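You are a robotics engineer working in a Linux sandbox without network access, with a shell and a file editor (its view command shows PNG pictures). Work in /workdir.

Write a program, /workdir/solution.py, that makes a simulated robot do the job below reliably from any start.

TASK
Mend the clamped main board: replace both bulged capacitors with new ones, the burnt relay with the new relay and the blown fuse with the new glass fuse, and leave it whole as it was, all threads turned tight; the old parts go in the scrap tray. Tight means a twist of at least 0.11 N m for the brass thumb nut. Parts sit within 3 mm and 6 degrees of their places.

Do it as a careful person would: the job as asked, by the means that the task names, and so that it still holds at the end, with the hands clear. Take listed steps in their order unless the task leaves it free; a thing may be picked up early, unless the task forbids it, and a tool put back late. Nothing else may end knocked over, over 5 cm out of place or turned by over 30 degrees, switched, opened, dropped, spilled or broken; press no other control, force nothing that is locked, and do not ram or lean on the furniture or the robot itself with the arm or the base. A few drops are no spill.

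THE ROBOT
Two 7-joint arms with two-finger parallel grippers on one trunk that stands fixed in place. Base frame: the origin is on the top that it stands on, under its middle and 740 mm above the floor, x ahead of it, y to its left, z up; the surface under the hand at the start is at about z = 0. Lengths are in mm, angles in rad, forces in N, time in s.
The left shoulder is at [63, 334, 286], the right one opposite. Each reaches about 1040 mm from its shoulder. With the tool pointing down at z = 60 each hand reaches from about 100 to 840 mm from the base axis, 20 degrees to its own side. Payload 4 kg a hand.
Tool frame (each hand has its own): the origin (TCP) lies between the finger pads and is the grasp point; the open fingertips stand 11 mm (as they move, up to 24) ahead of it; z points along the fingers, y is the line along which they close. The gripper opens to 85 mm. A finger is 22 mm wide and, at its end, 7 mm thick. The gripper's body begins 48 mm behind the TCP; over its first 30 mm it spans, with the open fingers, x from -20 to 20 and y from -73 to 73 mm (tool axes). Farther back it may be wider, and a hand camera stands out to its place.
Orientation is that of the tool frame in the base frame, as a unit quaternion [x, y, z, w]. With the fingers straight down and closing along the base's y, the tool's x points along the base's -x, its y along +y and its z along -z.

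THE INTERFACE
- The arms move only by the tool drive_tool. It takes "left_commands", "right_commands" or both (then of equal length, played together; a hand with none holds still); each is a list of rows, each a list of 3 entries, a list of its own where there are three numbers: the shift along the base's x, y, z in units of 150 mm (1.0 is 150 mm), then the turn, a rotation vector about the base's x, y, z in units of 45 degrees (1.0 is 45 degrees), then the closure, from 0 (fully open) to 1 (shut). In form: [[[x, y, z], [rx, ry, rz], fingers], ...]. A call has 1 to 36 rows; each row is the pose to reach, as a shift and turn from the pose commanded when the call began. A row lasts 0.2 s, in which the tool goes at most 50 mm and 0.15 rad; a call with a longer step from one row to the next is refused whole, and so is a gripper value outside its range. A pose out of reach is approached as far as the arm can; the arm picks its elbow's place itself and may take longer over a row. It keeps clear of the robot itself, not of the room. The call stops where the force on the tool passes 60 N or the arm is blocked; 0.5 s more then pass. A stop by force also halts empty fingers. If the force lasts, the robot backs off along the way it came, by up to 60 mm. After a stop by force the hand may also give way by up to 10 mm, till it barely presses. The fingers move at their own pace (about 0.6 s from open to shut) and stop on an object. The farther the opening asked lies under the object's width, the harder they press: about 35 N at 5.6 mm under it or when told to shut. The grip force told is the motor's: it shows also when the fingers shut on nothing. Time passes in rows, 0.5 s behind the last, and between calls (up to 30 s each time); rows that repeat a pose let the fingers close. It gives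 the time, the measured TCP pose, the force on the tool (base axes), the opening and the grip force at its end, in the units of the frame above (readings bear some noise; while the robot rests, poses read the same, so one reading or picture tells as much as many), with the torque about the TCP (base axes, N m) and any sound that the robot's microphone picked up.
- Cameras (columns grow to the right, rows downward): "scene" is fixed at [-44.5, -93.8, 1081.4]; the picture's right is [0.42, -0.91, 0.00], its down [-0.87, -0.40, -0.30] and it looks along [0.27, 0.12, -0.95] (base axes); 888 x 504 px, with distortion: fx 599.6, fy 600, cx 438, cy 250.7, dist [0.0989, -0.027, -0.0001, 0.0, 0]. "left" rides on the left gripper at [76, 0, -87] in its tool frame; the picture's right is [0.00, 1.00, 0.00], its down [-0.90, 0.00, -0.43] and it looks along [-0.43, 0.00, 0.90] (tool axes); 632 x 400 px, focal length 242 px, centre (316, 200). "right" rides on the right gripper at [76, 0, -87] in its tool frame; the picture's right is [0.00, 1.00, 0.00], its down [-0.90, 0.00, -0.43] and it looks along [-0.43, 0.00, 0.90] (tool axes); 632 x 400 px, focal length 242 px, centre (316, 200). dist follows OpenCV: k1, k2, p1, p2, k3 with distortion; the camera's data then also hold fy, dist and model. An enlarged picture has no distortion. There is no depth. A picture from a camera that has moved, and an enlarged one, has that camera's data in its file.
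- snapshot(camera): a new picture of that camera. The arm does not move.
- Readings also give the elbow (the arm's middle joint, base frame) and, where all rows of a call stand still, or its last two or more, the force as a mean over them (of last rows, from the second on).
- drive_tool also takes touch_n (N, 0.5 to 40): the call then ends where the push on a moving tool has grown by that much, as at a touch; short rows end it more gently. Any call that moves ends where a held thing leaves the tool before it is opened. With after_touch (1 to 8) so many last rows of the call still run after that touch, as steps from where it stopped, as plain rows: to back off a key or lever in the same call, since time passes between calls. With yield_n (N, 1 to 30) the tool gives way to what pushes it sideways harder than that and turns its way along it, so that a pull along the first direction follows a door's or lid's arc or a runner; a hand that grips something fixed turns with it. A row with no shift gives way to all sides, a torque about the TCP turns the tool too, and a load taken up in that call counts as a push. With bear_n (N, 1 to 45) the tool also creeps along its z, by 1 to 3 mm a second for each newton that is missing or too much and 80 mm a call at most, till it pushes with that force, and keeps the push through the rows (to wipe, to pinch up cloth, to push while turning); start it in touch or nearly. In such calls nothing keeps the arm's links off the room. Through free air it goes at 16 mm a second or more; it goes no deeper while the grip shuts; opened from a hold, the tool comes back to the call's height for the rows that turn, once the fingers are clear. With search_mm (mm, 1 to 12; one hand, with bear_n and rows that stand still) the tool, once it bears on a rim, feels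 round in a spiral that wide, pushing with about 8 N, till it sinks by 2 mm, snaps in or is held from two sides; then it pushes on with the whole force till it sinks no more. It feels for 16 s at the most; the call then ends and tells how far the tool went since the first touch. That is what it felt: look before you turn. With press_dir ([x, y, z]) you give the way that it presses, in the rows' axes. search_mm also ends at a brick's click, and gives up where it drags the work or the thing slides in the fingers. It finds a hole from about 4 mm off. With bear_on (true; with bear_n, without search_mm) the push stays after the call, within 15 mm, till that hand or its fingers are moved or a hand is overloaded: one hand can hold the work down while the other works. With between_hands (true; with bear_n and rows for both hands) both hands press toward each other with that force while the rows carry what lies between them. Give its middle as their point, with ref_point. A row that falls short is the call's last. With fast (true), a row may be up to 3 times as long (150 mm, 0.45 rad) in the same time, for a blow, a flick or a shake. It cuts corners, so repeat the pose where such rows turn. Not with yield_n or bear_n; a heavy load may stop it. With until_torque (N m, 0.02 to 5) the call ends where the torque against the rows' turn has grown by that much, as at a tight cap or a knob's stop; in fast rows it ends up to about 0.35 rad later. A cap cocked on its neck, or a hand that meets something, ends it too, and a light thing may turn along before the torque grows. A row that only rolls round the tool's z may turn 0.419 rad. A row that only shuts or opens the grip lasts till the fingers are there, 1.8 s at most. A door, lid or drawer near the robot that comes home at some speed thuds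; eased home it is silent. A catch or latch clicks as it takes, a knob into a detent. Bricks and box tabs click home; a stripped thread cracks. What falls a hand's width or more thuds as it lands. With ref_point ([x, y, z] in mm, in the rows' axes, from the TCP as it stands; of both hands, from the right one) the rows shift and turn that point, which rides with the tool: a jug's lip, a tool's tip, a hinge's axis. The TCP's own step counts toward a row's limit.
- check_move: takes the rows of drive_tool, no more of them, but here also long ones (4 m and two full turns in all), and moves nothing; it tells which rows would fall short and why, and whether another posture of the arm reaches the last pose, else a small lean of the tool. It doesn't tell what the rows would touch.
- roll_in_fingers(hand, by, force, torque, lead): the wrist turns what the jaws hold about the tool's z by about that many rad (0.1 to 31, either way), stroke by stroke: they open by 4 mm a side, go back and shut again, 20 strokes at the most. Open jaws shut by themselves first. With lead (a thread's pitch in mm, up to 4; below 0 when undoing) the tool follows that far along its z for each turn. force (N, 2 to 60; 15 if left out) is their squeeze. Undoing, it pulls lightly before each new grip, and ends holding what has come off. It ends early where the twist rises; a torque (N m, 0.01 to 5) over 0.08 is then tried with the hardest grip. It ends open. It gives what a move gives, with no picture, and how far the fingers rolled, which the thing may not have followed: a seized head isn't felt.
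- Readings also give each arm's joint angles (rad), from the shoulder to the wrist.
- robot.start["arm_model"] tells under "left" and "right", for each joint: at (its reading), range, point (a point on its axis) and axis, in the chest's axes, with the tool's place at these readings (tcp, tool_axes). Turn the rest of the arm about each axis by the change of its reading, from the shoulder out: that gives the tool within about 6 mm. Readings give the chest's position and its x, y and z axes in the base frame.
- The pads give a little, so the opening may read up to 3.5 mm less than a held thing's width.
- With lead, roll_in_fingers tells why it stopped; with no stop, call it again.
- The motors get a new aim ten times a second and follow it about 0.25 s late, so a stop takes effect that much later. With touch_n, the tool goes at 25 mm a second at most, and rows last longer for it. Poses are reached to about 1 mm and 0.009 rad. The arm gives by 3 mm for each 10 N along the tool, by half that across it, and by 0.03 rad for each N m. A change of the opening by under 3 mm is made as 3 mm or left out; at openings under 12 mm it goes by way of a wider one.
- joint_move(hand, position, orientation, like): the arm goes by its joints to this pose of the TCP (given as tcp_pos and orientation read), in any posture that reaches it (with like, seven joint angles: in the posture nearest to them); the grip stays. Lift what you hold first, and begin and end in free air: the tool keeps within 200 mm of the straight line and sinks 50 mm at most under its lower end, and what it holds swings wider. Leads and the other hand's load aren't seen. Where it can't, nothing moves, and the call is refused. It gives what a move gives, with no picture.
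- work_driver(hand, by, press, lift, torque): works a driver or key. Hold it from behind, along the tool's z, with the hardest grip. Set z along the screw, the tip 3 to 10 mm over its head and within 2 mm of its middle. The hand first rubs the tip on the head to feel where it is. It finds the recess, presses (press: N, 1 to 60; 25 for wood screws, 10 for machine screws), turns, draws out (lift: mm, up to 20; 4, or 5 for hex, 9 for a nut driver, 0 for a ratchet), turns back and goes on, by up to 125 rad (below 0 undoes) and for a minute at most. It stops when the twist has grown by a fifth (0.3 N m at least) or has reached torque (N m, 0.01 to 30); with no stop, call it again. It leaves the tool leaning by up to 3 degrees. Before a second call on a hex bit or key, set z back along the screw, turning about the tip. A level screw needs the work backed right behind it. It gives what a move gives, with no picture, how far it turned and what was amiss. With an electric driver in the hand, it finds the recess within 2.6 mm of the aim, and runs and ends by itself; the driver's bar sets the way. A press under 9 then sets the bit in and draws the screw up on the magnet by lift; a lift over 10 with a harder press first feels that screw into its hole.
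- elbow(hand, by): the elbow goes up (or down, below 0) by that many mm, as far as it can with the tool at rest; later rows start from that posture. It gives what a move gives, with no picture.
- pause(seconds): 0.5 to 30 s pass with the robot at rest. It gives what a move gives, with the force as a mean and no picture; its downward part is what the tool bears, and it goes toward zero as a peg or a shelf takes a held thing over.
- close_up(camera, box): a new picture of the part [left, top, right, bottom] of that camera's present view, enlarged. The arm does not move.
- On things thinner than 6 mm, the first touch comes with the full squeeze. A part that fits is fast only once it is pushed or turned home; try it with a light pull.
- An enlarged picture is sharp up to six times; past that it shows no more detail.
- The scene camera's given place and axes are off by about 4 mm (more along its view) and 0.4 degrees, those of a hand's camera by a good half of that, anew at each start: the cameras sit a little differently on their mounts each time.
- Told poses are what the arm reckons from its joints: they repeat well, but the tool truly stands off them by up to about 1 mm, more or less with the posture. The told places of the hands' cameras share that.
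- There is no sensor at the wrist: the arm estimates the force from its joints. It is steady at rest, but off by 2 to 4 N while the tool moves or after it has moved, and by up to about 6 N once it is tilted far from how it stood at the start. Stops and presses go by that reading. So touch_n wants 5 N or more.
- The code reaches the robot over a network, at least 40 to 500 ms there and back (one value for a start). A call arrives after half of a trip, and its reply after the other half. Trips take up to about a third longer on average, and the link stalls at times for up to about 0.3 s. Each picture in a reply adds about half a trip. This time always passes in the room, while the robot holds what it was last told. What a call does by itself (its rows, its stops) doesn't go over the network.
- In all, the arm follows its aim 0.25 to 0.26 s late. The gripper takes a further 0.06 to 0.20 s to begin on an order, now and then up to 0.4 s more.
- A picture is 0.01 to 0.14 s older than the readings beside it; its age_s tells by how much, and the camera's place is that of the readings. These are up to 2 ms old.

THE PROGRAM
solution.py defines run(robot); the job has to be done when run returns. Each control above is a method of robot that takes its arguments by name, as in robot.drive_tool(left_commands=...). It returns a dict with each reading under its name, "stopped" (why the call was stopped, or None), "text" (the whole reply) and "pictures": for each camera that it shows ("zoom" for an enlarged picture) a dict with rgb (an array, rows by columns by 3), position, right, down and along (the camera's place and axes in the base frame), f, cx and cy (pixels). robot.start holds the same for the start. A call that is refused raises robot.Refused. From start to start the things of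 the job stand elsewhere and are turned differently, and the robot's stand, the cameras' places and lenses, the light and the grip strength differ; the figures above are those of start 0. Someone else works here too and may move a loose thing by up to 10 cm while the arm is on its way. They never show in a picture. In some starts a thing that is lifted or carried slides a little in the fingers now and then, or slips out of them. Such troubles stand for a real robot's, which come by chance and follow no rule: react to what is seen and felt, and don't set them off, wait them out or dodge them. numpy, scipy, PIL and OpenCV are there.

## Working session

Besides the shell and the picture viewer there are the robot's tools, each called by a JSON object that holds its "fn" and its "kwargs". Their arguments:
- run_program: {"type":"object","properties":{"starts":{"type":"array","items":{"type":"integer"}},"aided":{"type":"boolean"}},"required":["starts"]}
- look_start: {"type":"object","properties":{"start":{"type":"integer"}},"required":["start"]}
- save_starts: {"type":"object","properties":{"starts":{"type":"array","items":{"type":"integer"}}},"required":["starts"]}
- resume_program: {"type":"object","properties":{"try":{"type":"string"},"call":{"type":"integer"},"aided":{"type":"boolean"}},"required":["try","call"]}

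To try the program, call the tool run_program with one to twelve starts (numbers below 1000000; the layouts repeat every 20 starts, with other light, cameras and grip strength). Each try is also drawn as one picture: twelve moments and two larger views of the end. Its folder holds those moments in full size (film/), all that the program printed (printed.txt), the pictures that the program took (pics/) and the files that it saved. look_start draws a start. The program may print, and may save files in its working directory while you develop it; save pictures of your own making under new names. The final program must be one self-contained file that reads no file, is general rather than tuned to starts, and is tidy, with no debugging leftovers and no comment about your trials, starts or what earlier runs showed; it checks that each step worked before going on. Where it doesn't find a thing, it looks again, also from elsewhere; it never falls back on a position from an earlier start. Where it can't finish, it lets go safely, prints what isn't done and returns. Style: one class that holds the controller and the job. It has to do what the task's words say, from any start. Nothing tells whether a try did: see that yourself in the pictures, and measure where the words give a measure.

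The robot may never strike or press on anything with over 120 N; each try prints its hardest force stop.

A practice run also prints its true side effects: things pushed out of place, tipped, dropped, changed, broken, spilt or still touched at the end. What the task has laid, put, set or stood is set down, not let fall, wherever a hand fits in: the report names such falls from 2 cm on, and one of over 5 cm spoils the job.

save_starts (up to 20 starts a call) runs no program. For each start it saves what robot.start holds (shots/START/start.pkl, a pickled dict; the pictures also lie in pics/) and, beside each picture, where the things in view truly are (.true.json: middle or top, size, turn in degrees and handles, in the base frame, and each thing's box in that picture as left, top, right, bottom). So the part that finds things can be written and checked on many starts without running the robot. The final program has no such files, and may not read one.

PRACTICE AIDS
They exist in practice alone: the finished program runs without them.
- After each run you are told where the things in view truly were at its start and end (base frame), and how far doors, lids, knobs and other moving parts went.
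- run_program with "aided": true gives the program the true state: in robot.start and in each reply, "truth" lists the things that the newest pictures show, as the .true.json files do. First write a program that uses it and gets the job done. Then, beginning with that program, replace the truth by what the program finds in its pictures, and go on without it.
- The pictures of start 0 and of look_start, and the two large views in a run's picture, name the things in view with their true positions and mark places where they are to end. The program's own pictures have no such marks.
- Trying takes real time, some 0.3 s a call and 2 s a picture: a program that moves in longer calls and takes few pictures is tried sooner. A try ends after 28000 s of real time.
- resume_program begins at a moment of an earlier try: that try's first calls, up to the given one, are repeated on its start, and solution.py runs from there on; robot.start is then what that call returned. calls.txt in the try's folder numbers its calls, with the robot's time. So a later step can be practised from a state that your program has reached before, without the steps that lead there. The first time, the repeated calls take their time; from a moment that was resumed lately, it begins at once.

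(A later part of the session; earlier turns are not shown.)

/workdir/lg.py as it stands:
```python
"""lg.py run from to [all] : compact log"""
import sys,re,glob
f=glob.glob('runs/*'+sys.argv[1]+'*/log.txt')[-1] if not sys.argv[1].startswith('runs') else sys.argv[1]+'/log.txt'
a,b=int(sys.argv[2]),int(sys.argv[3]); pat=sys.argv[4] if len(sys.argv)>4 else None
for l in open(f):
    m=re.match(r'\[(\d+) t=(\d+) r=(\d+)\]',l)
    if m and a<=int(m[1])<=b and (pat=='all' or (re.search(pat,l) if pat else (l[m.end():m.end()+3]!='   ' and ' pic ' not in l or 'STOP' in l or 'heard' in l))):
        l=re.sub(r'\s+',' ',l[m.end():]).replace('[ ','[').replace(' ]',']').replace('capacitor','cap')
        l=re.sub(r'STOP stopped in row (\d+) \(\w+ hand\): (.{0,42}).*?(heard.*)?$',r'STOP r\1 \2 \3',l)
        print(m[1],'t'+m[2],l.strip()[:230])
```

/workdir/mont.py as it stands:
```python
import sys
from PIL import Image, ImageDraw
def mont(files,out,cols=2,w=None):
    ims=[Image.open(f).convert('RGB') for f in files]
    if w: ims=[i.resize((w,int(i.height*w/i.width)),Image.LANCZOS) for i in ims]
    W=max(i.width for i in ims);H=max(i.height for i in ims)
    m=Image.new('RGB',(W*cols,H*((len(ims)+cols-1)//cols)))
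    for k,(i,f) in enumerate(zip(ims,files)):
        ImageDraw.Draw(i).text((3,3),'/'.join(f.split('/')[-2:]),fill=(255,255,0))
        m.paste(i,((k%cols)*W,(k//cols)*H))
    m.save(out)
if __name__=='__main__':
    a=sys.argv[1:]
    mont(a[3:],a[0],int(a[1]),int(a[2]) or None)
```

```bash
cd /workdir && python3 dr.py 020; cat drop.py; cat dev.py; cat vw.py | head -80; cat st.py
```

```text
440 155 right nut [471, -330, 82] | F(472,-330,7 z1.0 s0.72) => ok dt 39
440 415 new relay [146, -155, 87] | F(156,-134,14 z-0.0 s0.63) => ok dt 111
440 489 blown fuse [390, 281, 151] | F(439,318,3 z-0.0 s0.33) => ok dt 67
441 173 right nut [159, 70, 97] | F(158,70,7 z1.0 s0.72) => ok dt 48
441 450 new relay [423, -242, 162] | F(390,-187,7 z0.0 s0.67) F(462,-230,7 z0.0 s0.65) => ok dt 167
441 568 new fuse [247, 121, 122] | F(257,214,29 z-0.0 s0.06) nograsp F(348,2,56 z0.2 s0.08) gone nowhere nowhere F(452,397,7 z-0.1 s0.36) gone nowhere nowhere => FAIL dt 5392
441 2351 left nut [159, 191, 147] | F(171,198,9 z-0.0 s0.53) F(192,397,7 z1.0 s0.77) F(187,402,7 z1.0 s0.77) F(187,402,7 z1.0 s0.77) F(187,402,7 z1.0 s0.77) the left nut will not sta F(1 => FAIL dt 1463
442 289 second bulged cap [189, 62, 151] | nowhere nowhere F(187,48,59 z-0.8 s0.4) => ok dt 185
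442 488 new relay [463, 335, 183] | nowhere nowhere nowhere nowhere nowhere nowhere => FAIL dt 1004
442 918 blown fuse [280, 358, 88] | F(306,309,3 z-0.0 s0.33) => ok dt 142
442 1077 right nut [189, -9, 146] | F(189,-9,96 z1.0 s0.72) => ok dt 219
443 102 left nut [240, 168, 143] | F(265,419,7 z-1.0 s0.55) F(532,318,9 z-0.0 s0.52) closed F(531,318,9 z-0.0 s0.52) F(536,324,9 z-0.0 s0.52) F(536,320,9 z-0.0 s0.53) F(595,382,9 z-0.0  => FAIL dt 942
443 738 burnt relay [239, 26, 151] | F(239,25,56 z1.0 s0.59) => ok dt 153
443 838 new relay [239, 28, 128] | F(241,13,43 z0.0 s0.51) => ok dt 103
444 292 second new cap [221, -299, 88] | F(211,-298,11 z0.0 s0.63) F(139,-151,12 z-0.0 s0.53) => ok dt 145
444 426 new relay [240, -25, 127] | F(237,-38,50 z-0.0 s0.51) heldup F(164,-150,14 z-0.0 s0.59) => ok dt 214
444 545 blown fuse [191, 21, 151] | F(193,-74,3 z-0.0 s0.31) nograsp F(419,245,3 z0.0 s0.3) => ok dt 385
445 127 left nut [250, 239, 82] | F(251,239,7 z1.0 s0.76) => ok dt 63
445 463 new relay [291, -21, 129] | F(292,-24,56 z1.0 s0.71) => ok dt 63
445 514 blown fuse [435, 265, 151] | F(391,313,38 z-0.2 s0.1) gone F(400,314,3 z0.0 s0.29) => ok dt 522
445 777 right nut [161, 151, 147] | F(161,149,7 z1.0 s0.76) => ok dt 244
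446 269 second bulged cap [441, 321, 97] | F(439,338,15 z-0.0 s0.55) => ok dt 36
446 443 blown fuse [421, 311, 150] | F(270,216,12 z0.0 s0.03) gone F(-81,448,10 z0.0 s0.28) gone F(-80,464,8 z0.0 s0.27) gone F(-80,464,8 z-0.0 s0.26) closed F(-80,464,8 z0.0 s0.32) close => ok dt 2633
447 343 burnt relay [289, 125, 151] | F(301,213,76 z0.0 s0.27) gone F(275,34,34 z-0.0 s0.28) closed F(223,105,34 z1.0 s0.32) gone F(73,40,13 z1.0 s0.27) gone F(225,95,27 z-0.1 s0.41) gone  => FAIL dt 1129
447 813 blown fuse [441, 428, 151] | F(235,-74,3 z0.0 s0.15) nograsp nowhere F(90,-12,3 z0.0 s0.28) gone nowhere nowhere noway F(290,111,42 z-0.0 s0.27) gone => FAIL dt 4938
449 351 second new cap [189, 12, 134] | F(189,20,61 z0.9 s0.46) => ok dt 123
449 519 blown fuse [150, 20, 152] | F(270,288,51 z-0.0 s0.31) gone F(124,24,28 z-0.0 s0.4) nograsp F(194,-62,52 z0.1 s0.16) gone F(126,-40,22 z-0.0 s0.33) nograsp F(240,-399,3 z-0.0 s0.4 => FAIL dt 581
449 733 new fuse [147, 21, 121] | F(127,3,23 z0.0 s0.17) nograsp F(57,37,3 z-0.0 s0.47) nograsp F(57,37,3 z-0.0 s0.51) nograsp F(57,36,3 z0.0 s0.51) nograsp F(127,52,23 z-0.0 s0.22) no => FAIL dt 694
451 171 cover [242, -130, 137] | nowhere nowhere nowhere nowhere nowhere F(238,-132,53 z1.0 s0.46) F(323,-369,23 z1.0 s0.46) => ok dt 419
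451 529 second new cap [281, -280, 168] | F(261,-390,11 z0.0 s0.61) => ok dt 126
451 729 new fuse [330, -38, 150] | nowhere noway noway F(333,292,18 z-0.1 s0.21) nograsp F(264,31,35 z-0.1 s0.15) nograsp F(-137,48,3 z-0.0 s0.23) gone F(196,135,3 z-0.0 s0.27) nograsp => FAIL dt 3062
455 218 first bulged cap [277, 397, 106] | F(361,403,11 z-0.0 s0.54) => ok dt 21
455 402 burnt relay [190, 76, 151] | F(415,108,16 z1.0 s0.36) nograsp F(475,481,34 z1.0 s0.29) gone F(377,418,32 z0.9 s0.28) closed F(319,411,55 z-0.8 s0.35) gone F(588,488,23 z-0.0 s0.67 => FAIL dt 301
455 543 new relay [191, 79, 165] | nowhere nowhere nowhere nowhere nowhere nowhere nowhere => FAIL dt 888
455 918 new fuse [91, -2, 200] | F(112,108,54 z-0.0 s0.43) gone F(127,9,3 z-0.0 s0.37) nograsp F(251,-160,22 z-0.1 s0.31) gone F(122,-140,3 z-0.0 s0.28) gone F(264,-159,20 z-0.0 s0.31 => FAIL dt 1289
457 174 cover [290, -130, 104] | nowhere nowhere nowhere nowhere nowhere nowhere nowhere => FAIL dt 344
457 368 first bulged cap [291, 134, 151] | F(291,146,59 z-0.9 s0.47) => ok dt 78
457 673 new relay [286, -274, 85] | F(282,-277,7 z0.0 s0.69) => ok dt 111

class Drop(Dev):
    """practice only: lets some parts fall in mid-carry to exercise the recovery"""
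    plan=None
    def call(s,control,**k):
        r=super().call(control,**k)
        if s.plan is None:
            g=np.random.default_rng(int(s.robot.start['pictures']['scene']['rgb'].sum())%10**6 if hasattr(s.robot.start['pictures']['scene']['rgb'],'sum') else 0)
            names=list(WEIGHTS); p=np.array(list(WEIGHTS.values()),float)
            s.plan={names[i]:int(g.integers(1,5)) for i in g.choice(len(names),NDROPS,False,p/p.sum())}; s.log('PLAN',s.plan)
        w=[];f=sys._getframe(1)
        while f: w.append(f.f_code.co_name); f=f.f_back
        for h in OTHER:
            if s.held[h] and (k.get('hand')==h or h+'_commands' in k) and control in('drive_tool','joint_move') and 'approach' in w and not r['stopped']:
                n=s.held[h][0]; key=n+(' on' if {'put_nut_on','put_cover_on'}&set(w) else '')
                if key in s.plan and s.height(h)<215:
                    s.plan[key]-=1
                    if s.plan[key]<=0 or 'convey' in w and s.random.uniform()<.3:
                        del s.plan[key]; s.log('DROP',n,s.tool(h)[:3,3])
                        super().call('drive_tool',**{h+'_commands':[[[0,0,0],[0,0,0],float(max(0,1-(s.opening(h)+14)/85))]]*4})
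                        r=super().call('drive_tool',**{h+'_commands':[[[0,0,0],[0,0,0],1.0]]})
        return r
    def attempt(s,step,*a):
        if not super().attempt(step,*a): print('FAILED',step.__name__,*a[:1]); s.log('FAILED'); Dev.attempt(s,s.set_down,LEFT); Dev.attempt(s,s.set_down,RIGHT)
        return True
WEIGHTS={'left nut':1,'right nut':1,'left nut on':1.5,'right nut on':1.5,'cover':.5,'cover on':.5,'first bulged capacitor':1.5,'second bulged capacitor':1.5,'burnt relay':3,'blown fuse':3,'new fuse':3,'new relay':3,'second new capacitor':1}
NDROPS=4
def run(robot):
    s=Drop(robot,STATE and pickle.loads(zlib.decompress(base64.b64decode(STATE))))
    try:
        with contextlib.redirect_stdout(io.StringIO()) as o: s.mend()
    except Exception: traceback.print_exc(limit=-3); s.save()
    print('\n'.join(l[:150] for l in o.getvalue().splitlines()))
    print('calls',s.calls,'t',s.now['t'],'real',round(time.time()-s.t0))

import contextlib, io, json, pickle, time, base64, zlib, traceback, sys
class Dev(Mender):
    halted=False; tag='x'; done=(); calls=0; npic=0
    def __init__(s,robot,state=None):
        s.t0=time.time(); s.logf=open('log.txt','w'); s.results=[]
        if state is None: super().__init__(robot)
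        else:
            s.__dict__.update(state); s.done=list(s.results); s.results=[]
            class R:
                start=state['start']; Refused=robot.Refused
                def __getattr__(_,k): return getattr(robot,k)
            for p in R.start['pictures'].values(): p['rgb']=np.zeros(p['rgb'],np.uint8)
            s.robot=R()
    def log(s,*a):
        with np.printoptions(precision=2,suppress=True,linewidth=250):
            print(f"[{s.calls} t={s.now['t']:.0f} r={time.time()-s.t0:.0f}]",*a,file=s.logf,flush=True)
    def where(s,n=3):
        f=sys._getframe(2); o=[]
        while f:
            c=f.f_code.co_name
            if c not in('call','play','drive','move_by','glide','swing','travel','look','enlarge','keep','attempt','mend','run','<genexpr>','<listcomp>','wrap') and 'solution' in f.f_code.co_filename+'solution' and hasattr(Mender,c): o.append(c)
            f=f.f_back
        return o[:n]
    def call(s,control,**k):
        try: r=super().call(control,**k)
        except s.robot.Refused as e: s.log('REFUSED',control,e); raise
        s.calls+=1
        ex=[l for l in r['text'].split('\n') if l and not l.startswith(('t:','left','right','chest','truth'))]
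        if control not in('snapshot','close_up'):
            h=k.get('hand') or ('left' if 'left_commands' in k else 'right')
            n=len(k.get(h+'_commands',[]))
            s.log('  ',control[:1],h[0],n,'/'.join(s.where(2)),np.array(r[h+'_tcp_pos']),'F',np.array(r[h+'_wrist_force']),'Tz',r[h+'_wrist_torque'][2],'op',r[h+'_opening'],('STOP '+r['stopped'][:150]) if r['stopped'] else '',*[e[:300] for e in ex if not e.startswith('stopped')])
        return r
    def keep(s,view):
        if view is None: return None
        s.npic+=1; n=f"v{s.npic:03d}_{(s.where(1)+['x'])[0]}_{s.tag}".replace(' ','_')
        cv2.imwrite(n+'.png',view['rgb'][...,::-1])
        d={k:v for k,v in view.items() if k in('camera','told','dist','pose','focal','centre')}
        d.update(tool={h:s.tool(h) for h in OTHER},opening={h:s.opening(h) for h in OTHER},joints={h:s.joints(h) for h in OTHER},held=dict(s.held),things=dict(s.things),board=s.board,truth=s.now.get('truth'),seats=s.seats,bias=s.bias)
        pickle.dump(d,open(n+'.pkl','wb')); s.log('pic',n); return view
    def look(s,c): return s.keep(super().look(c))
    def enlarge(s,*a,**k): return s.keep(super().enlarge(*a,**k))
    def save(s):
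        d={k:v for k,v in s.__dict__.items() if k not in('robot','logf','t0','done')}; d['first_views']=[]
        d['now']={k:v for k,v in s.now.items() if k!='pictures'}
        d['start']={**s.robot.start,'pictures':{c:{**p,'rgb':p['rgb'].shape} for c,p in s.robot.start['pictures'].items()}}
        pickle.dump(d,open(f'state_{s.calls}.pkl','wb'))
    def attempt(s,step,*a):
        if len(s.results)<len(s.done): s.results.append(s.done[len(s.results)]); return s.results[-1]
        if s.halted: return False
        s.save(); s.tag=str(a[0]) if a else step.__name__; s.log('STEP',step.__name__,*a)
        if step.__name__ in STOP: s.halted=True; return False
        def wrap(*a):
            try: return step(*a)
            except Exception as e: s.log('TROUBLE',repr(e),'/'.join(f.name for f in traceback.extract_tb(e.__traceback__)[1:])); raise
        with contextlib.redirect_stdout(io.StringIO()) as o: r=super().attempt(wrap,*a)
        tr=o.getvalue().splitlines()
        if tr: print(step.__name__,s.tag[:12],len(tr),'|'.join(dict.fromkeys(x[9:60] for x in tr))[:150])
        s.results.append(r); return r
    def back_off(s): super().back_off(); s.save()
    def search(s,n):
        super().search(n); F=s.things[n]; s.log('FOUND',n,middle_of(n,F),'z',F[:3,2],'x',F[:3,0])
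    def best_pose(s,v,k,m): r=super().best_pose(v,k,m); s.log('best',k,len(v),m,round(r[1],2)); return r
    def locate(s,v,n,*a,**k): r=super().locate(v,n,*a,**k); s.share=round(float(r[1]),2); return r
    share=0
    def delta(s,n,a,b): return middle_of(n,b)-middle_of(n,a),np.degrees(difference(a,b)[1])
    def measure_hold(s,h):
        n,g=s.held[h]; super().measure_hold(h); G=s.held[h][1]; s.log('hold',n,'mid',middle_of(n,G),'d',*s.delta(n,g,G),s.share)
    def glance(s,h,n):
        a=s.things[n]
        try: super().glance(h,n)
        finally: s.log('glance',n,*s.delta(n,a,s.things[n]),s.share)
    def sight_in_hand(s,l,f,n): r=super().sight_in_hand(l,f,n); s.log('sight',n,*s.delta(n,f,r),s.share); return r
    def shows_stripe(s,n): r=super().shows_stripe(n); s.log('stripe',r,s.share); return r
    def tray_spots(s,h): r=super().tray_spots(h); s.log('tray',s.things['tray'][:3,3],s.share); return r
    def find_holes(s,h,k,seat): r=super().find_holes(h,k,seat); s.log('holes',r[:3,3],r[:3,3]-seat[:3,3]); return r
STOP=(); STATE=None
def run(robot):
    s=Dev(robot,STATE and pickle.loads(zlib.decompress(base64.b64decode(STATE))))
    try:
        with contextlib.redirect_stdout(io.StringIO()) as o: s.mend()
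    except Exception: traceback.print_exc(limit=-3); s.save()
    print('\n'.join(l[:190 if l[:3]!='Not' else 60] for l in o.getvalue().splitlines()))
    print('calls',s.calls,'t',s.now['t'],'real',round(time.time()-s.t0))
import pickle,cv2,numpy as np,glob,json,os
from job import *
np.set_printoptions(precision=2,suppress=True,linewidth=200)
def mender(folder):
    class R: start=pickle.load(open('shots/0/start.pkl','rb'))
    m=Mender(R)
    for c in m.cast:
        m.cast[c]=m.colour_cast({'rgb':cv2.imread(f'{folder}/pics/000_{c}.png')[...,::-1]}) if os.path.exists(f'{folder}/pics/000_{c}.png') else m.cast[c]*0
    return m
def load(n,m=None):
    n=n[:-4] if n.endswith(('.png','.pkl')) else n
    m=m or mender(os.path.dirname(n))
    d=pickle.load(open(n+'.pkl','rb')); d['rgb']=cv2.imread(n+'.png')[...,::-1].copy(); d['name']=n; d['tones']=m.tones_of(d['rgb'])-m.cast[d['camera']]; return d
def plane(v,F,u0,u1,w0,w1,res,step=10,gain=1):
    U,W=np.meshgrid(np.arange(u0,u1,res),np.arange(w0,w1,res)); uv=Mender.project(v,carry(F,np.stack([U,W,0*U],-1))).astype(np.float32)
    im=cv2.remap(v['rgb'],uv[...,0],uv[...,1],1); im=np.clip(im.astype(float)*gain,0,255).astype(np.uint8); o=im.copy()
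    for k in range(-(-u0//step)*step,u1,step): c=int((k-u0)/res); cv2.line(o,(c,0),(c,9999),(0,255,255),1); cv2.putText(im,str(k),(c,10),0,.33,(255,255,0))
    for k in range(-(-w0//step)*step,w1,step): c=int((k-w0)/res); cv2.line(o,(0,c),(9999,c),(0,255,255),1); cv2.putText(im,str(k),(0,c),0,.33,(255,255,0))
    return cv2.addWeighted(im,.8,o,.2,0)
def grid(ims,cols,out='v/a.png',scale=1):
    h=max(i.shape[0] for i in ims); w=max(i.shape[1] for i in ims); o=np.zeros((-(-len(ims)//cols)*h,cols*w,3),np.uint8)
    for k,i in enumerate(ims): o[k//cols*h:k//cols*h+i.shape[0],k%cols*w:k%cols*w+i.shape[1]]=i
    if scale!=1: o=cv2.resize(o,None,fx=scale,fy=scale,interpolation=cv2.INTER_AREA)
    cv2.imwrite(out,o[...,::-1])
def dots(im,px,col=(0,255,0),r=1):
    for u in np.reshape(px,(-1,2)): cv2.circle(im,(int(u[0]*16),int(u[1]*16)),r*16,col,-1,cv2.LINE_AA,4)
    return im
def overlay(m,v,kind,F,crop=None,gain=1):
    im=np.clip(v['rgb']*float(gain),0,255).astype(np.uint8).copy(); P,n,s=m.edges_of(v,kind,F); u=m.project(v,carry(F,P)); dots(im,u)
    dots(im,m.project(v,carry(F,[(0,0,-6)])),(255,0,0),3); dots(im,m.project(v,carry(F,[(-BODIES[kind][0],0,BODIES[kind][3])])),(255,0,255),3)
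    if crop:
        c=(u.min(0)+u.max(0))/2; r=max(np.ptp(u,axis=0).max()*.62,10); M=np.array([[crop/2/r,0,crop/2-c[0]*crop/2/r],[0,crop/2/r,crop/2-c[1]*crop/2/r]])
        im=cv2.warpAffine(im,M,(crop,crop),flags=cv2.INTER_LINEAR)
    return im
def calibrated(f):
    m=mender(f)
    for h in OTHER:
        V=[load(x,m) for x in sorted(glob.glob(f+f'/v*cal_{h}.png'))]
        if V: G=V[0]['board']@shift(z=COVER_TOP-47.5); m.found=m.calibrate(h,[(v,m.read_dots(v,G)) for v in V],G)
    return m
def loadc(x,m): v=load(x,m); v['pose']=v['told']@m.mount_error.get(v['camera'],np.eye(4)); return v
def text(im,s): cv2.putText(im,s,(3,12),0,.42,(255,255,0)); return im
def compare(m,v,kind,F,size=150,mid=None):
    eye,rays,col,cnt=m.patch(v,kind,middle_of(kind,F) if mid is None else mid); r=m.render(kind,F,eye,rays)
    return cv2.resize((np.dstack([r,col,col*0+(1-cnt)*.5])*255).astype(np.uint8),(size,size))
def wire(m,v,name,F,col=(0,255,0),im=None,gain=1.6,r=1):
    im=np.clip(v['rgb']*float(gain),0,255).astype(np.uint8).copy() if im is None else im
    ch={**v,'bits':WIREFRAMES[kind_of(name)][1],'kind':kind_of(name),'tinted':True}; w,b,c,s=m.bits_in_sight(ch,F[None])
    return dots(im,m.project(v,carry(F,ch['bits'][b,:3])),col,r)
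from vw import *
import time,re
def state(run,call=None,cls=Mender):
    R=glob.glob('runs/*'+run+'*')[-1]; fs={int(f.split('_')[-1][:-4]):f for f in glob.glob(R+'/state_*.pkl')}
    d=pickle.load(open(fs[call or max(fs)],'rb')); m=cls.__new__(cls); m.__dict__.update(d)
    class Rb: start=d['start']; Refused=KeyError
    m.robot=Rb; return m
def blame(m,balls,skip=(),others=None):
    names=[n for n in (*m.solids,*m.things) if n not in skip]; o={}
    for n in names:
        g=m.gaps(balls,[k for k in (*m.solids,*m.things) if k!=n])
        if g.min()<6: o[n]=(round(float(g.min()),1),int(np.unravel_index(g.argmin(),g.shape)[-1]))
    if others is not None: o['other']=round(float(m.gaps(balls,[*m.solids,*m.things],others).min()),1)
    return o
def why(m,hand,options,width,skip=(),others=None):
    shape=m.hand_shape(width); others=m.body(OTHER[hand]) if others is None else others
    for c,poses in options:
        tr=m.fill_in(np.array([poses])); span=norm(carry(tr,[(0,0,-309)])[:,:,0]-m.arms[hand]['points'][1])
        low,high=m.arms[hand]['range'].T; J,e=m.converge(hand,m.random.uniform(low,high,(200,7)),np.repeat(tr[:,0],200,0),50,inset=.08); J=J[e>.08]
        s=f'{hand} x{poses[-1][:3,0].round(1)} span {span.min():.0f}-{span.max():.0f} hand {blame(m,m.placed(shape,tr[0]),skip,others)} ik {len(J)}'
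        if len(J):
            P,e=m.follow(hand,J,np.repeat(tr,len(J),0)); g=m.arm_gaps(hand,P.reshape(-1,7),shape,others)[0].reshape(len(J),-1).min(1); ok=(e>.08)&(g>0); b=np.argmax(np.where(e>.08,g,-99))
            s+=f' ok {ok.sum()} gap {g[b]:.0f} ease {e[b]:.2f}'
            if not ok.any(): s+=str(blame(m,m.arm_shape(m.forward(hand,P[b])[1])[:,5:],(),others))
        print(s)
```

```bash
cd /workdir && ls runs | grep 020; python3 lg.py 020_start457 168 215 all | cut -c1-170 | head -70
```

```text
020_start440
020_start441
020_start442
020_start443
020_start444
020_start445
020_start446
020_start447
020_start449
020_start451
020_start455
020_start457
168 t500 d r 5 reach_for/take [290.9 80.2 82.7] F [0.2 1.5 -1.] Tz 0.16 op 64.5
169 t502 d r 1 set_fingers/close_on [291.1 80.2 83.2] F [0.8 0.2 1.6] Tz 0.11 op 52.0
170 t503 d r 4 take/pick_up [291.3 79.8 96.4] F [1.1 0.2 -2.7] Tz 0.01 op 52.0
171 t503 pic v043_measure_hold_take_cover_off
171 t503 hold cover mid [-0.33 0.92 23.97] d [-0.29 0.92 0.82] [-0.58 0.11 0.08] 0.48
172 t505 d r 1 take_cover_off [290. 80.7 96.8] F [0.8 -0.6 -2.4] Tz -0.01 op 52.0
173 t514 d r 27 slide_cover/take_cover_off [289.3 -130.1 96.4] F [1.2 -0.7 -2.4] Tz 0.05 op 52.0
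174 t516 d r 1 convey/approach [289.8 -129.8 103.5] F [1.2 -0.4 -2.2] Tz 0.01 op 52.0
174 t516 DROP cover [289.8 -129.8 103.5]
175 t518 d r 4 convey/approach [289.7 -129.9 103.3] F [1.2 -0.3 -1.4] Tz 0.0 op 66.0
176 t520 d r 1 convey/approach [289.7 -129.9 103.2] F [1.2 -0.4 -1.4] Tz 0.01 op 0.0
176 t520 TROUBLE RuntimeError('the cover slipped out of the right hand') take_cover_off/put_aside/put/approach/convey/glide/drive/play/check_hold
177 t522 d r 1 set_fingers/back_off [289.7 -129.9 103.2] F [1.2 -0.3 -1.4] Tz -0.01 op 61.6
178 t524 d r 6 back_off/back_off [289.4 -129.5 158.7] F [1.3 0.8 -1.2] Tz -0.06 op 61.6
179 t524 pic v044_search_take_cover_off
180 t524 pic v045_search_take_cover_off
181 t524 pic v046_search_take_cover_off
182 t529 j r 0 approach/view_from [284.8 -135.1 215.3] F [0.3 -0.9 -1.5] Tz -0.03 op 61.6
183 t529 pic v047_search_take_cover_off
184 t532 j r 0 approach/view_from [394.8 -144.8 204.4] F [-0.7 -0.2 0.] Tz 0.08 op 61.6
185 t532 pic v048_search_take_cover_off
186 t534 j r 0 approach/view_from [173.9 -144.9 204.7] F [-0.7 0.7 -1.] Tz 0.2 op 61.6
187 t534 pic v049_search_take_cover_off
188 t538 j r 0 rest/work_with [404.6 -417.4 370.5] F [1.4 -1. -0.9] Tz 0.07 op 61.6
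189 t543 j r 0 approach/view_from [180.1 33.6 204.9] F [1.1 1.1 -1.4] Tz -0.03 op 61.6
190 t543 pic v050_search_take_cover_off
191 t546 j r 0 approach/view_from [391.8 -320.2 204.4] F [0.9 -0.5 -0.2] Tz 0.08 op 61.6
192 t546 pic v051_search_take_cover_off
193 t549 j r 0 approach/view_from [211.4 -350.5 199.5] F [0.7 -2.4 -1.4] Tz 0.06 op 61.6
194 t549 pic v052_search_take_cover_off
195 t553 j r 0 approach/view_from [457.2 -174.5 235.4] F [1.2 -0.2 -1.7] Tz 0.08 op 61.6
196 t556 j r 0 approach/view_from [395.7 214.9 204.6] F [0.6 0. 0.2] Tz 0.13 op 61.6
197 t556 pic v053_search_take_cover_off
198 t559 j r 0 approach/view_from [175.8 215.2 205.2] F [-0.3 1.7 -0.7] Tz 0.1 op 61.6
199 t559 pic v054_search_take_cover_off
200 t562 j r 0 approach/view_from [364.9 333.9 196.8] F [-0.2 1.1 1.7] Tz 0.06 op 61.6
201 t562 pic v055_search_take_cover_off
202 t568 j r 0 approach/view_from [213.3 340.4 199.5] F [-0.8 -1.6 -0.5] Tz 0.07 op 61.6
203 t568 pic v056_search_take_cover_off
203 t568 TROUBLE RuntimeError('the cover is nowhere to be seen') take_cover_off/lift_cover/get_hold_of/pick_up/search/search
204 t568 pic v057_search_take_cover_off
205 t568 pic v058_search_take_cover_off
206 t568 pic v059_search_take_cover_off
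207 t578 j r 0 approach/view_from [285.1 -135.5 214.2] F [0.8 -1.1 -1.4] Tz 0.25 op 61.6
208 t578 pic v060_search_take_cover_off
209 t580 j r 0 approach/view_from [395.1 -145.5 205.] F [-0.1 -0.1 -0.6] Tz 0.07 op 61.6
210 t580 pic v061_search_take_cover_off
211 t583 j r 0 approach/view_from [174.3 -144.5 204.9] F [0.8 -0.3 -0.2] Tz 0.09 op 61.6
212 t583 pic v062_search_take_cover_off
213 t587 j r 0 rest/work_with [404.7 -417.7 369.9] F [0.1 0.4 -1.] Tz -0.07 op 61.6
214 t591 j r 0 approach/view_from [180. 33.1 204.6] F [0.7 -0.3 -1.7] Tz 0.05 op 61.6
215 t591 pic v063_search_take_cover_off
```

```bash
cd /workdir && python3 mont.py v/a.png 3 500 runs/020_start457/v04[4-9]*.png && ls runs/020_start457/ | grep -v '^v[0-9]' | head -30
```

```text
calls.txt
film
film.png
log.txt
pics
printed.txt
solution.py
state_0.pkl
state_1007.pkl
state_1032.pkl
state_1057.pkl
state_1082.pkl
state_1107.pkl
state_112.pkl
state_1136.pkl
state_1172.pkl
state_1177.pkl
state_1182.pkl
state_1187.pkl
state_1192.pkl
state_1197.pkl
state_1202.pkl
state_1207.pkl
state_162.pkl
state_178.pkl
state_203.pkl
state_228.pkl
state_253.pkl
state_278.pkl
state_303.pkl
```

View /workdir/v/a.png

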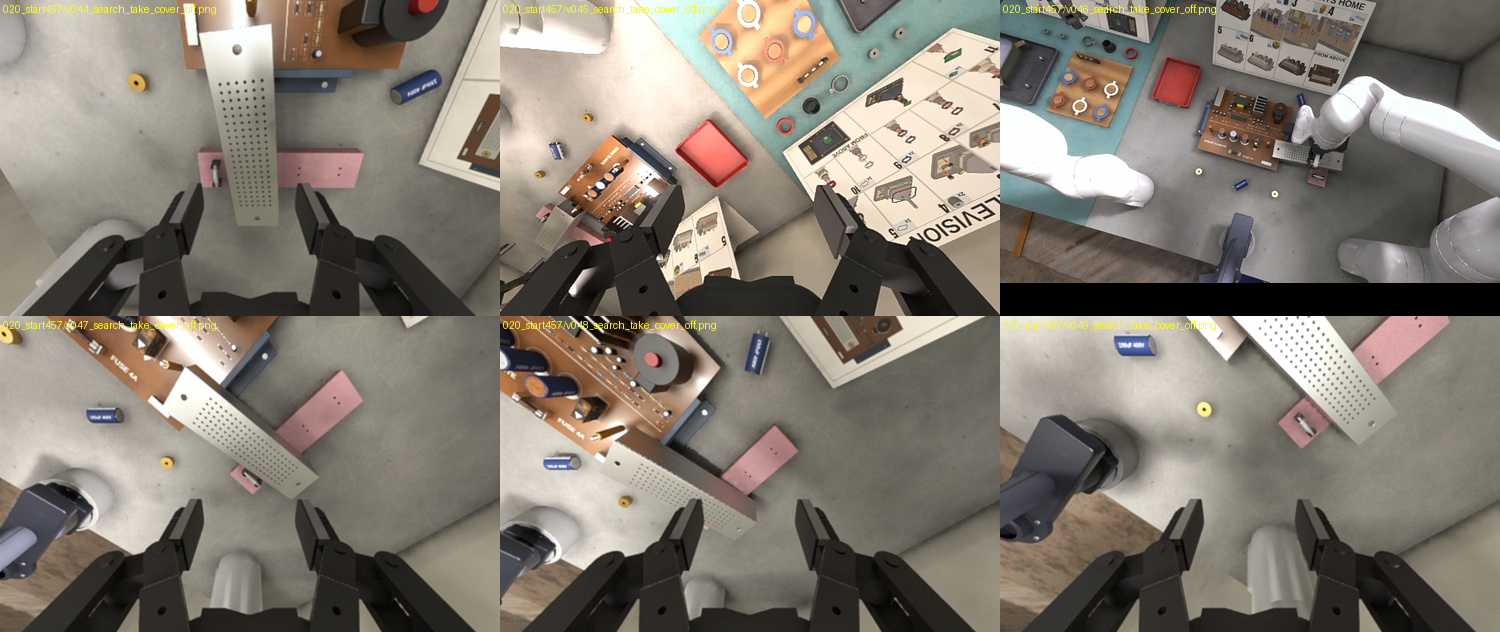

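```bash
cd /workdir && python3 lg.py 020_start442 470 520 all | cut -c1-190 | grep -v 'j r 0 approach/view_from' | head -60
```

```text
470 t990 j l 0 approach/reach_for [108.7 -90.2 80.7] F [1.4 0.6 1.4] Tz 0.06 op 39.8
471 t990 pic v121_glance_new_relay
471 t990 glance new relay [0.59 0.32 -0.11] [0.19 0.35 -0.32] 0.65
472 t992 d l 1 reach_for/take [109.7 -91. 81.] F [1.1 0.2 0.7] Tz -0.05 op 39.8
473 t993 d l 2 reach_for/take [107.2 -83. 50.7] F [1.5 -0.3 1.1] Tz 0.21 op 39.8
474 t994 d l 5 reach_for/take [105. -76.8 27.4] F [0.5 0.3 1.6] Tz 0.14 op 39.8
475 t995 d l 1 set_fingers/close_on [105.2 -76.9 27.6] F [0.6 -0.1 1.9] Tz 0.14 op 28.1
476 t997 d l 4 take/pick_up [106.8 -80.1 39.7] F [0. 1. -0.1] Tz -0.09 op 28.1
477 t998 d l 2 take/pick_up [110.2 -90.3 81.3] F [-0.5 1.6 -1.4] Tz -0.25 op 28.1
478 t998 pic v122_measure_hold_new_relay
478 t998 hold new relay mid [-16.29 0.4 26.31] d [-2.46 0.4 1.5] [0.2 -0.21 0.6] 0.46
479 t1000 d r 1 set_fingers/hand_over [405.2 -417.4 370.] F [-0.8 1.2 3.] Tz 0.0 op 40.2
480 t1002 j l 0 meet/hand_over [109.9 -90.6 121.3] F [-0.1 0.4 -1.3] Tz -0.17 op 28.1
481 t1005 j l 0 meet/hand_over [277. 76.3 182.7] F [-0.7 -1.1 0.7] Tz -0.01 op 28.1
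482 t1009 j r 0 meet/hand_over [338.2 -220. 387.2] F [-0.8 0.8 2.4] Tz -0.16 op 40.2
483 t1020 j r 0 meet/hand_over [70.7 -425.6 655.5] F [-2.4 -1.3 0.9] Tz 0.16 op 40.2 STOP stopped (right hand): the arm was blocked (hand on something outside); the commanded pose is now the
483 t1020 TROUBLE RuntimeError('the right arm was held up: stopped (right hand): the arm was blocked (hand on something outside); the commanded pose is now the measured one') fit/plug_in/fet
484 t1028 j r 0 rest/work_with [163.1 -452. 539.5] F [-0.8 0.3 0.9] Tz 0.55 op 40.2 the right wrist leant on something, up to 13 N hardest press of base, trunk or arm so far: 53 N stops so f
485 t1032 j r 0 rest/work_with [250.8 -398.8 249.8] F [-2.3 0.4 1.] Tz 0.21 op 40.2 hardest press of base, trunk or arm so far: 53 N stops so far: 1
486 t1034 j r 0 rest/work_with [405.9 -416.9 369.9] F [-1.9 0.2 1.7] Tz 0.0 op 40.2 hardest press of base, trunk or arm so far: 53 N stops so far: 1
487 t1035 d l 2 convey/approach [276.7 76.6 217.6] F [0.3 0.5 -1.2] Tz -0.03 op 28.1 hardest press of base, trunk or arm so far: 53 N stops so far: 1
488 t1040 d l 23 convey/approach [463.4 335. 182.9] F [0.2 -1.6 2.4] Tz 0.03 op 28.1 hardest press of base, trunk or arm so far: 53 N stops so far: 1
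488 t1040 DROP new relay [463.4 335. 182.9]
489 t1042 d l 4 convey/approach [463.3 334.8 182.8] F [-0.1 -1.8 2.6] Tz 0.04 op 42.1 heard: thud hardest press of base, trunk or arm so far: 53 N stops so far: 1
490 t1043 d l 1 convey/approach [463.3 334.8 182.8] F [-0.1 -1.9 2.7] Tz 0.04 op 0.0 hardest press of base, trunk or arm so far: 53 N stops so far: 1
490 t1043 TROUBLE RuntimeError('the new relay slipped out of the left hand') fit/plug_in/fetch/lay_in_the_open/put/approach/convey/glide/drive/play/check_hold
491 t1045 d l 1 set_fingers/back_off [463.3 334.8 182.8] F [-0.1 -1.9 2.6] Tz 0.03 op 37.8 hardest press of base, trunk or arm so far: 53 N stops so far: 1
492 t1045 pic v123_search_new_relay
493 t1045 pic v124_search_new_relay
494 t1045 pic v125_search_new_relay
495 t1047 j l 0 rest/work_with [463.8 334.6 273.4] F [1.7 -0.5 0.1] Tz -0.08 op 37.8 hardest press of base, trunk or arm so far: 53 N stops so far: 1
496 t1050 j l 0 rest/work_with [380.9 483.9 370.] F [1. 0.5 0.] Tz 0.04 op 37.8 hardest press of base, trunk or arm so far: 53 N stops so far: 1
499 t1056 pic v126_search_new_relay
503 t1064 pic v127_sightings_new_relay
503 t1064 best new relay 1 [316.54 102.81 58.22] 0.32
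505 t1070 pic v128_search_new_relay
507 t1072 pic v129_search_new_relay
509 t1075 pic v130_sightings_new_relay
511 t1084 pic v131_sightings_new_relay
513 t1088 pic v132_sightings_new_relay
513 t1088 best new relay 3 [188.47 168.81 57.93] 0.12
514 t1093 j r 0 rest/work_with [448.8 -99. 290.3] F [-1.4 -0.2 2.6] Tz -0.01 op 40.2 hardest press of base, trunk or arm so far: 53 N stops so far: 1
515 t1095 j r 0 rest/work_with [405. -416.6 370.9] F [-1.5 1. 2.4] Tz -0.14 op 40.2 hardest press of base, trunk or arm so far: 53 N stops so far: 1
516 t1102 j l 0 approach/view_from [133.6 424.7 261.2] F [1.4 0.9 1.1] Tz 0.02 op 37.8 hardest press of base, trunk or arm so far: 53 N stops so far: 1
517 t1102 pic v133_search_new_relay
518 t1105 j l 0 rest/work_with [381.7 483.6 370.5] F [-1. 1. 0.6] Tz -0.08 op 37.8 hardest press of base, trunk or arm so far: 53 N stops so far: 1
520 t1110 pic v134_sightings_new_relay
```

```bash
cd /workdir && python3 lg.py 020_start455 540 600 all | cut -c1-190 | grep -v 'j [rl] 0 approach/view_from' | head -50
```

```text
540 t1401 j l 0 rest/work_with [505.4 291.6 376.6] F [1. -2.2 -0.6] Tz 0.14 op 40.0
541 t1404 j l 0 rest/work_with [381. 483.7 370.6] F [1.1 -0.6 -1.5] Tz 0.09 op 40.0
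542 t1406 d r 2 convey/approach [274.6 -233.2 164.] F [0.6 -0.1 -2.2] Tz 0.15 op 28.0
543 t1411 d r 16 convey/approach [190.9 78.8 164.7] F [0.5 -0.6 -0.3] Tz 0.07 op 28.0
543 t1411 DROP new relay [190.9 78.8 164.7]
544 t1413 d r 4 convey/approach [190.9 78.9 164.8] F [0.6 -0.6 -0.2] Tz 0.07 op 42.0
545 t1414 d r 1 convey/approach [191.4 78.9 164.7] F [0.7 -0.2 -0.4] Tz 0.12 op 0.0
545 t1414 TROUBLE RuntimeError('the new relay slipped out of the right hand') fit/plug_in/approach/convey/glide/drive/play/check_hold
546 t1416 d r 1 set_fingers/back_off [191.3 78.9 164.7] F [0.7 -0.3 -0.4] Tz 0.12 op 38.0
547 t1416 pic v133_search_new_relay
548 t1416 pic v134_search_new_relay
549 t1416 pic v135_search_new_relay
551 t1422 pic v136_sightings_new_relay
553 t1431 pic v137_sightings_new_relay
555 t1436 pic v138_sightings_new_relay
555 t1436 best new relay 3 [189.14 41.89 55.27] 0.13
557 t1444 pic v139_sightings_new_relay
561 t1458 pic v140_sightings_new_relay
563 t1463 pic v141_sightings_new_relay
563 t1463 best new relay 3 [187.82 219.01 54.14] 0.14
565 t1469 pic v142_search_new_relay
566 t1474 j r 0 rest/work_with [414.1 -364.3 370.6] F [1. 0.6 -1.9] Tz 0.04 op 38.0
569 t1479 pic v143_search_new_relay
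571 t1484 pic v144_sightings_new_relay
571 t1484 best new relay 1 [265.85 61.97 62.69] 0.38
573 t1490 pic v145_search_new_relay
575 t1493 pic v146_search_new_relay
577 t1499 pic v147_search_new_relay
579 t1507 pic v148_search_new_relay
581 t1516 pic v149_search_new_relay
582 t1519 j r 0 rest/work_with [336.1 230.9 512.3] F [1.5 0.1 -2.7] Tz 0.21 op 38.0
583 t1522 j r 0 rest/work_with [496.7 -248.2 351.5] F [0.8 0.8 0.1] Tz 0.21 op 38.0
584 t1524 j r 0 rest/work_with [413.8 -365.1 370.5] F [0.6 0.2 0.5] Tz 0.08 op 38.0
586 t1528 pic v150_search_new_relay
587 t1532 j l 0 rest/work_with [381.7 483. 370.6] F [-0.1 -0.4 -0.2] Tz 0.03 op 40.0
589 t1535 pic v151_search_new_relay
591 t1540 pic v152_sightings_new_relay
593 t1549 pic v153_sightings_new_relay
595 t1554 pic v154_sightings_new_relay
595 t1554 best new relay 3 [189.59 41.77 56.32] 0.14
597 t1560 pic v155_search_new_relay
597 t1560 TROUBLE RuntimeError('the new relay is nowhere to be seen') fit/plug_in/fetch/pick_up/search/search
598 t1560 pic v156_search_new_relay
599 t1560 pic v157_search_new_relay
600 t1560 pic v158_search_new_relay
```

```bash
cd /workdir && python3 mont.py v/a.png 3 500 runs/020_start442/v12[356]*.png runs/020_start442/v12[89]*.png runs/020_start442/v133*.png runs/020_start455/v13[35]*.png runs/020_start455/v14[234]*.png runs/020_start455/v145*.png; sed -n 480,490p runs/020_start442/calls.txt | cut -c1-400
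```

```text
480 1002.1 s joint_move
481 1004.6 s joint_move
482 1009.0 s joint_move
483 1019.9 s joint_move
484 1027.5 s joint_move
485 1031.5 s joint_move
486 1033.9 s joint_move
487 1035.0 s drive_tool
488 1040.2 s drive_tool
489 1041.8 s drive_tool
490 1043.4 s drive_tool
```

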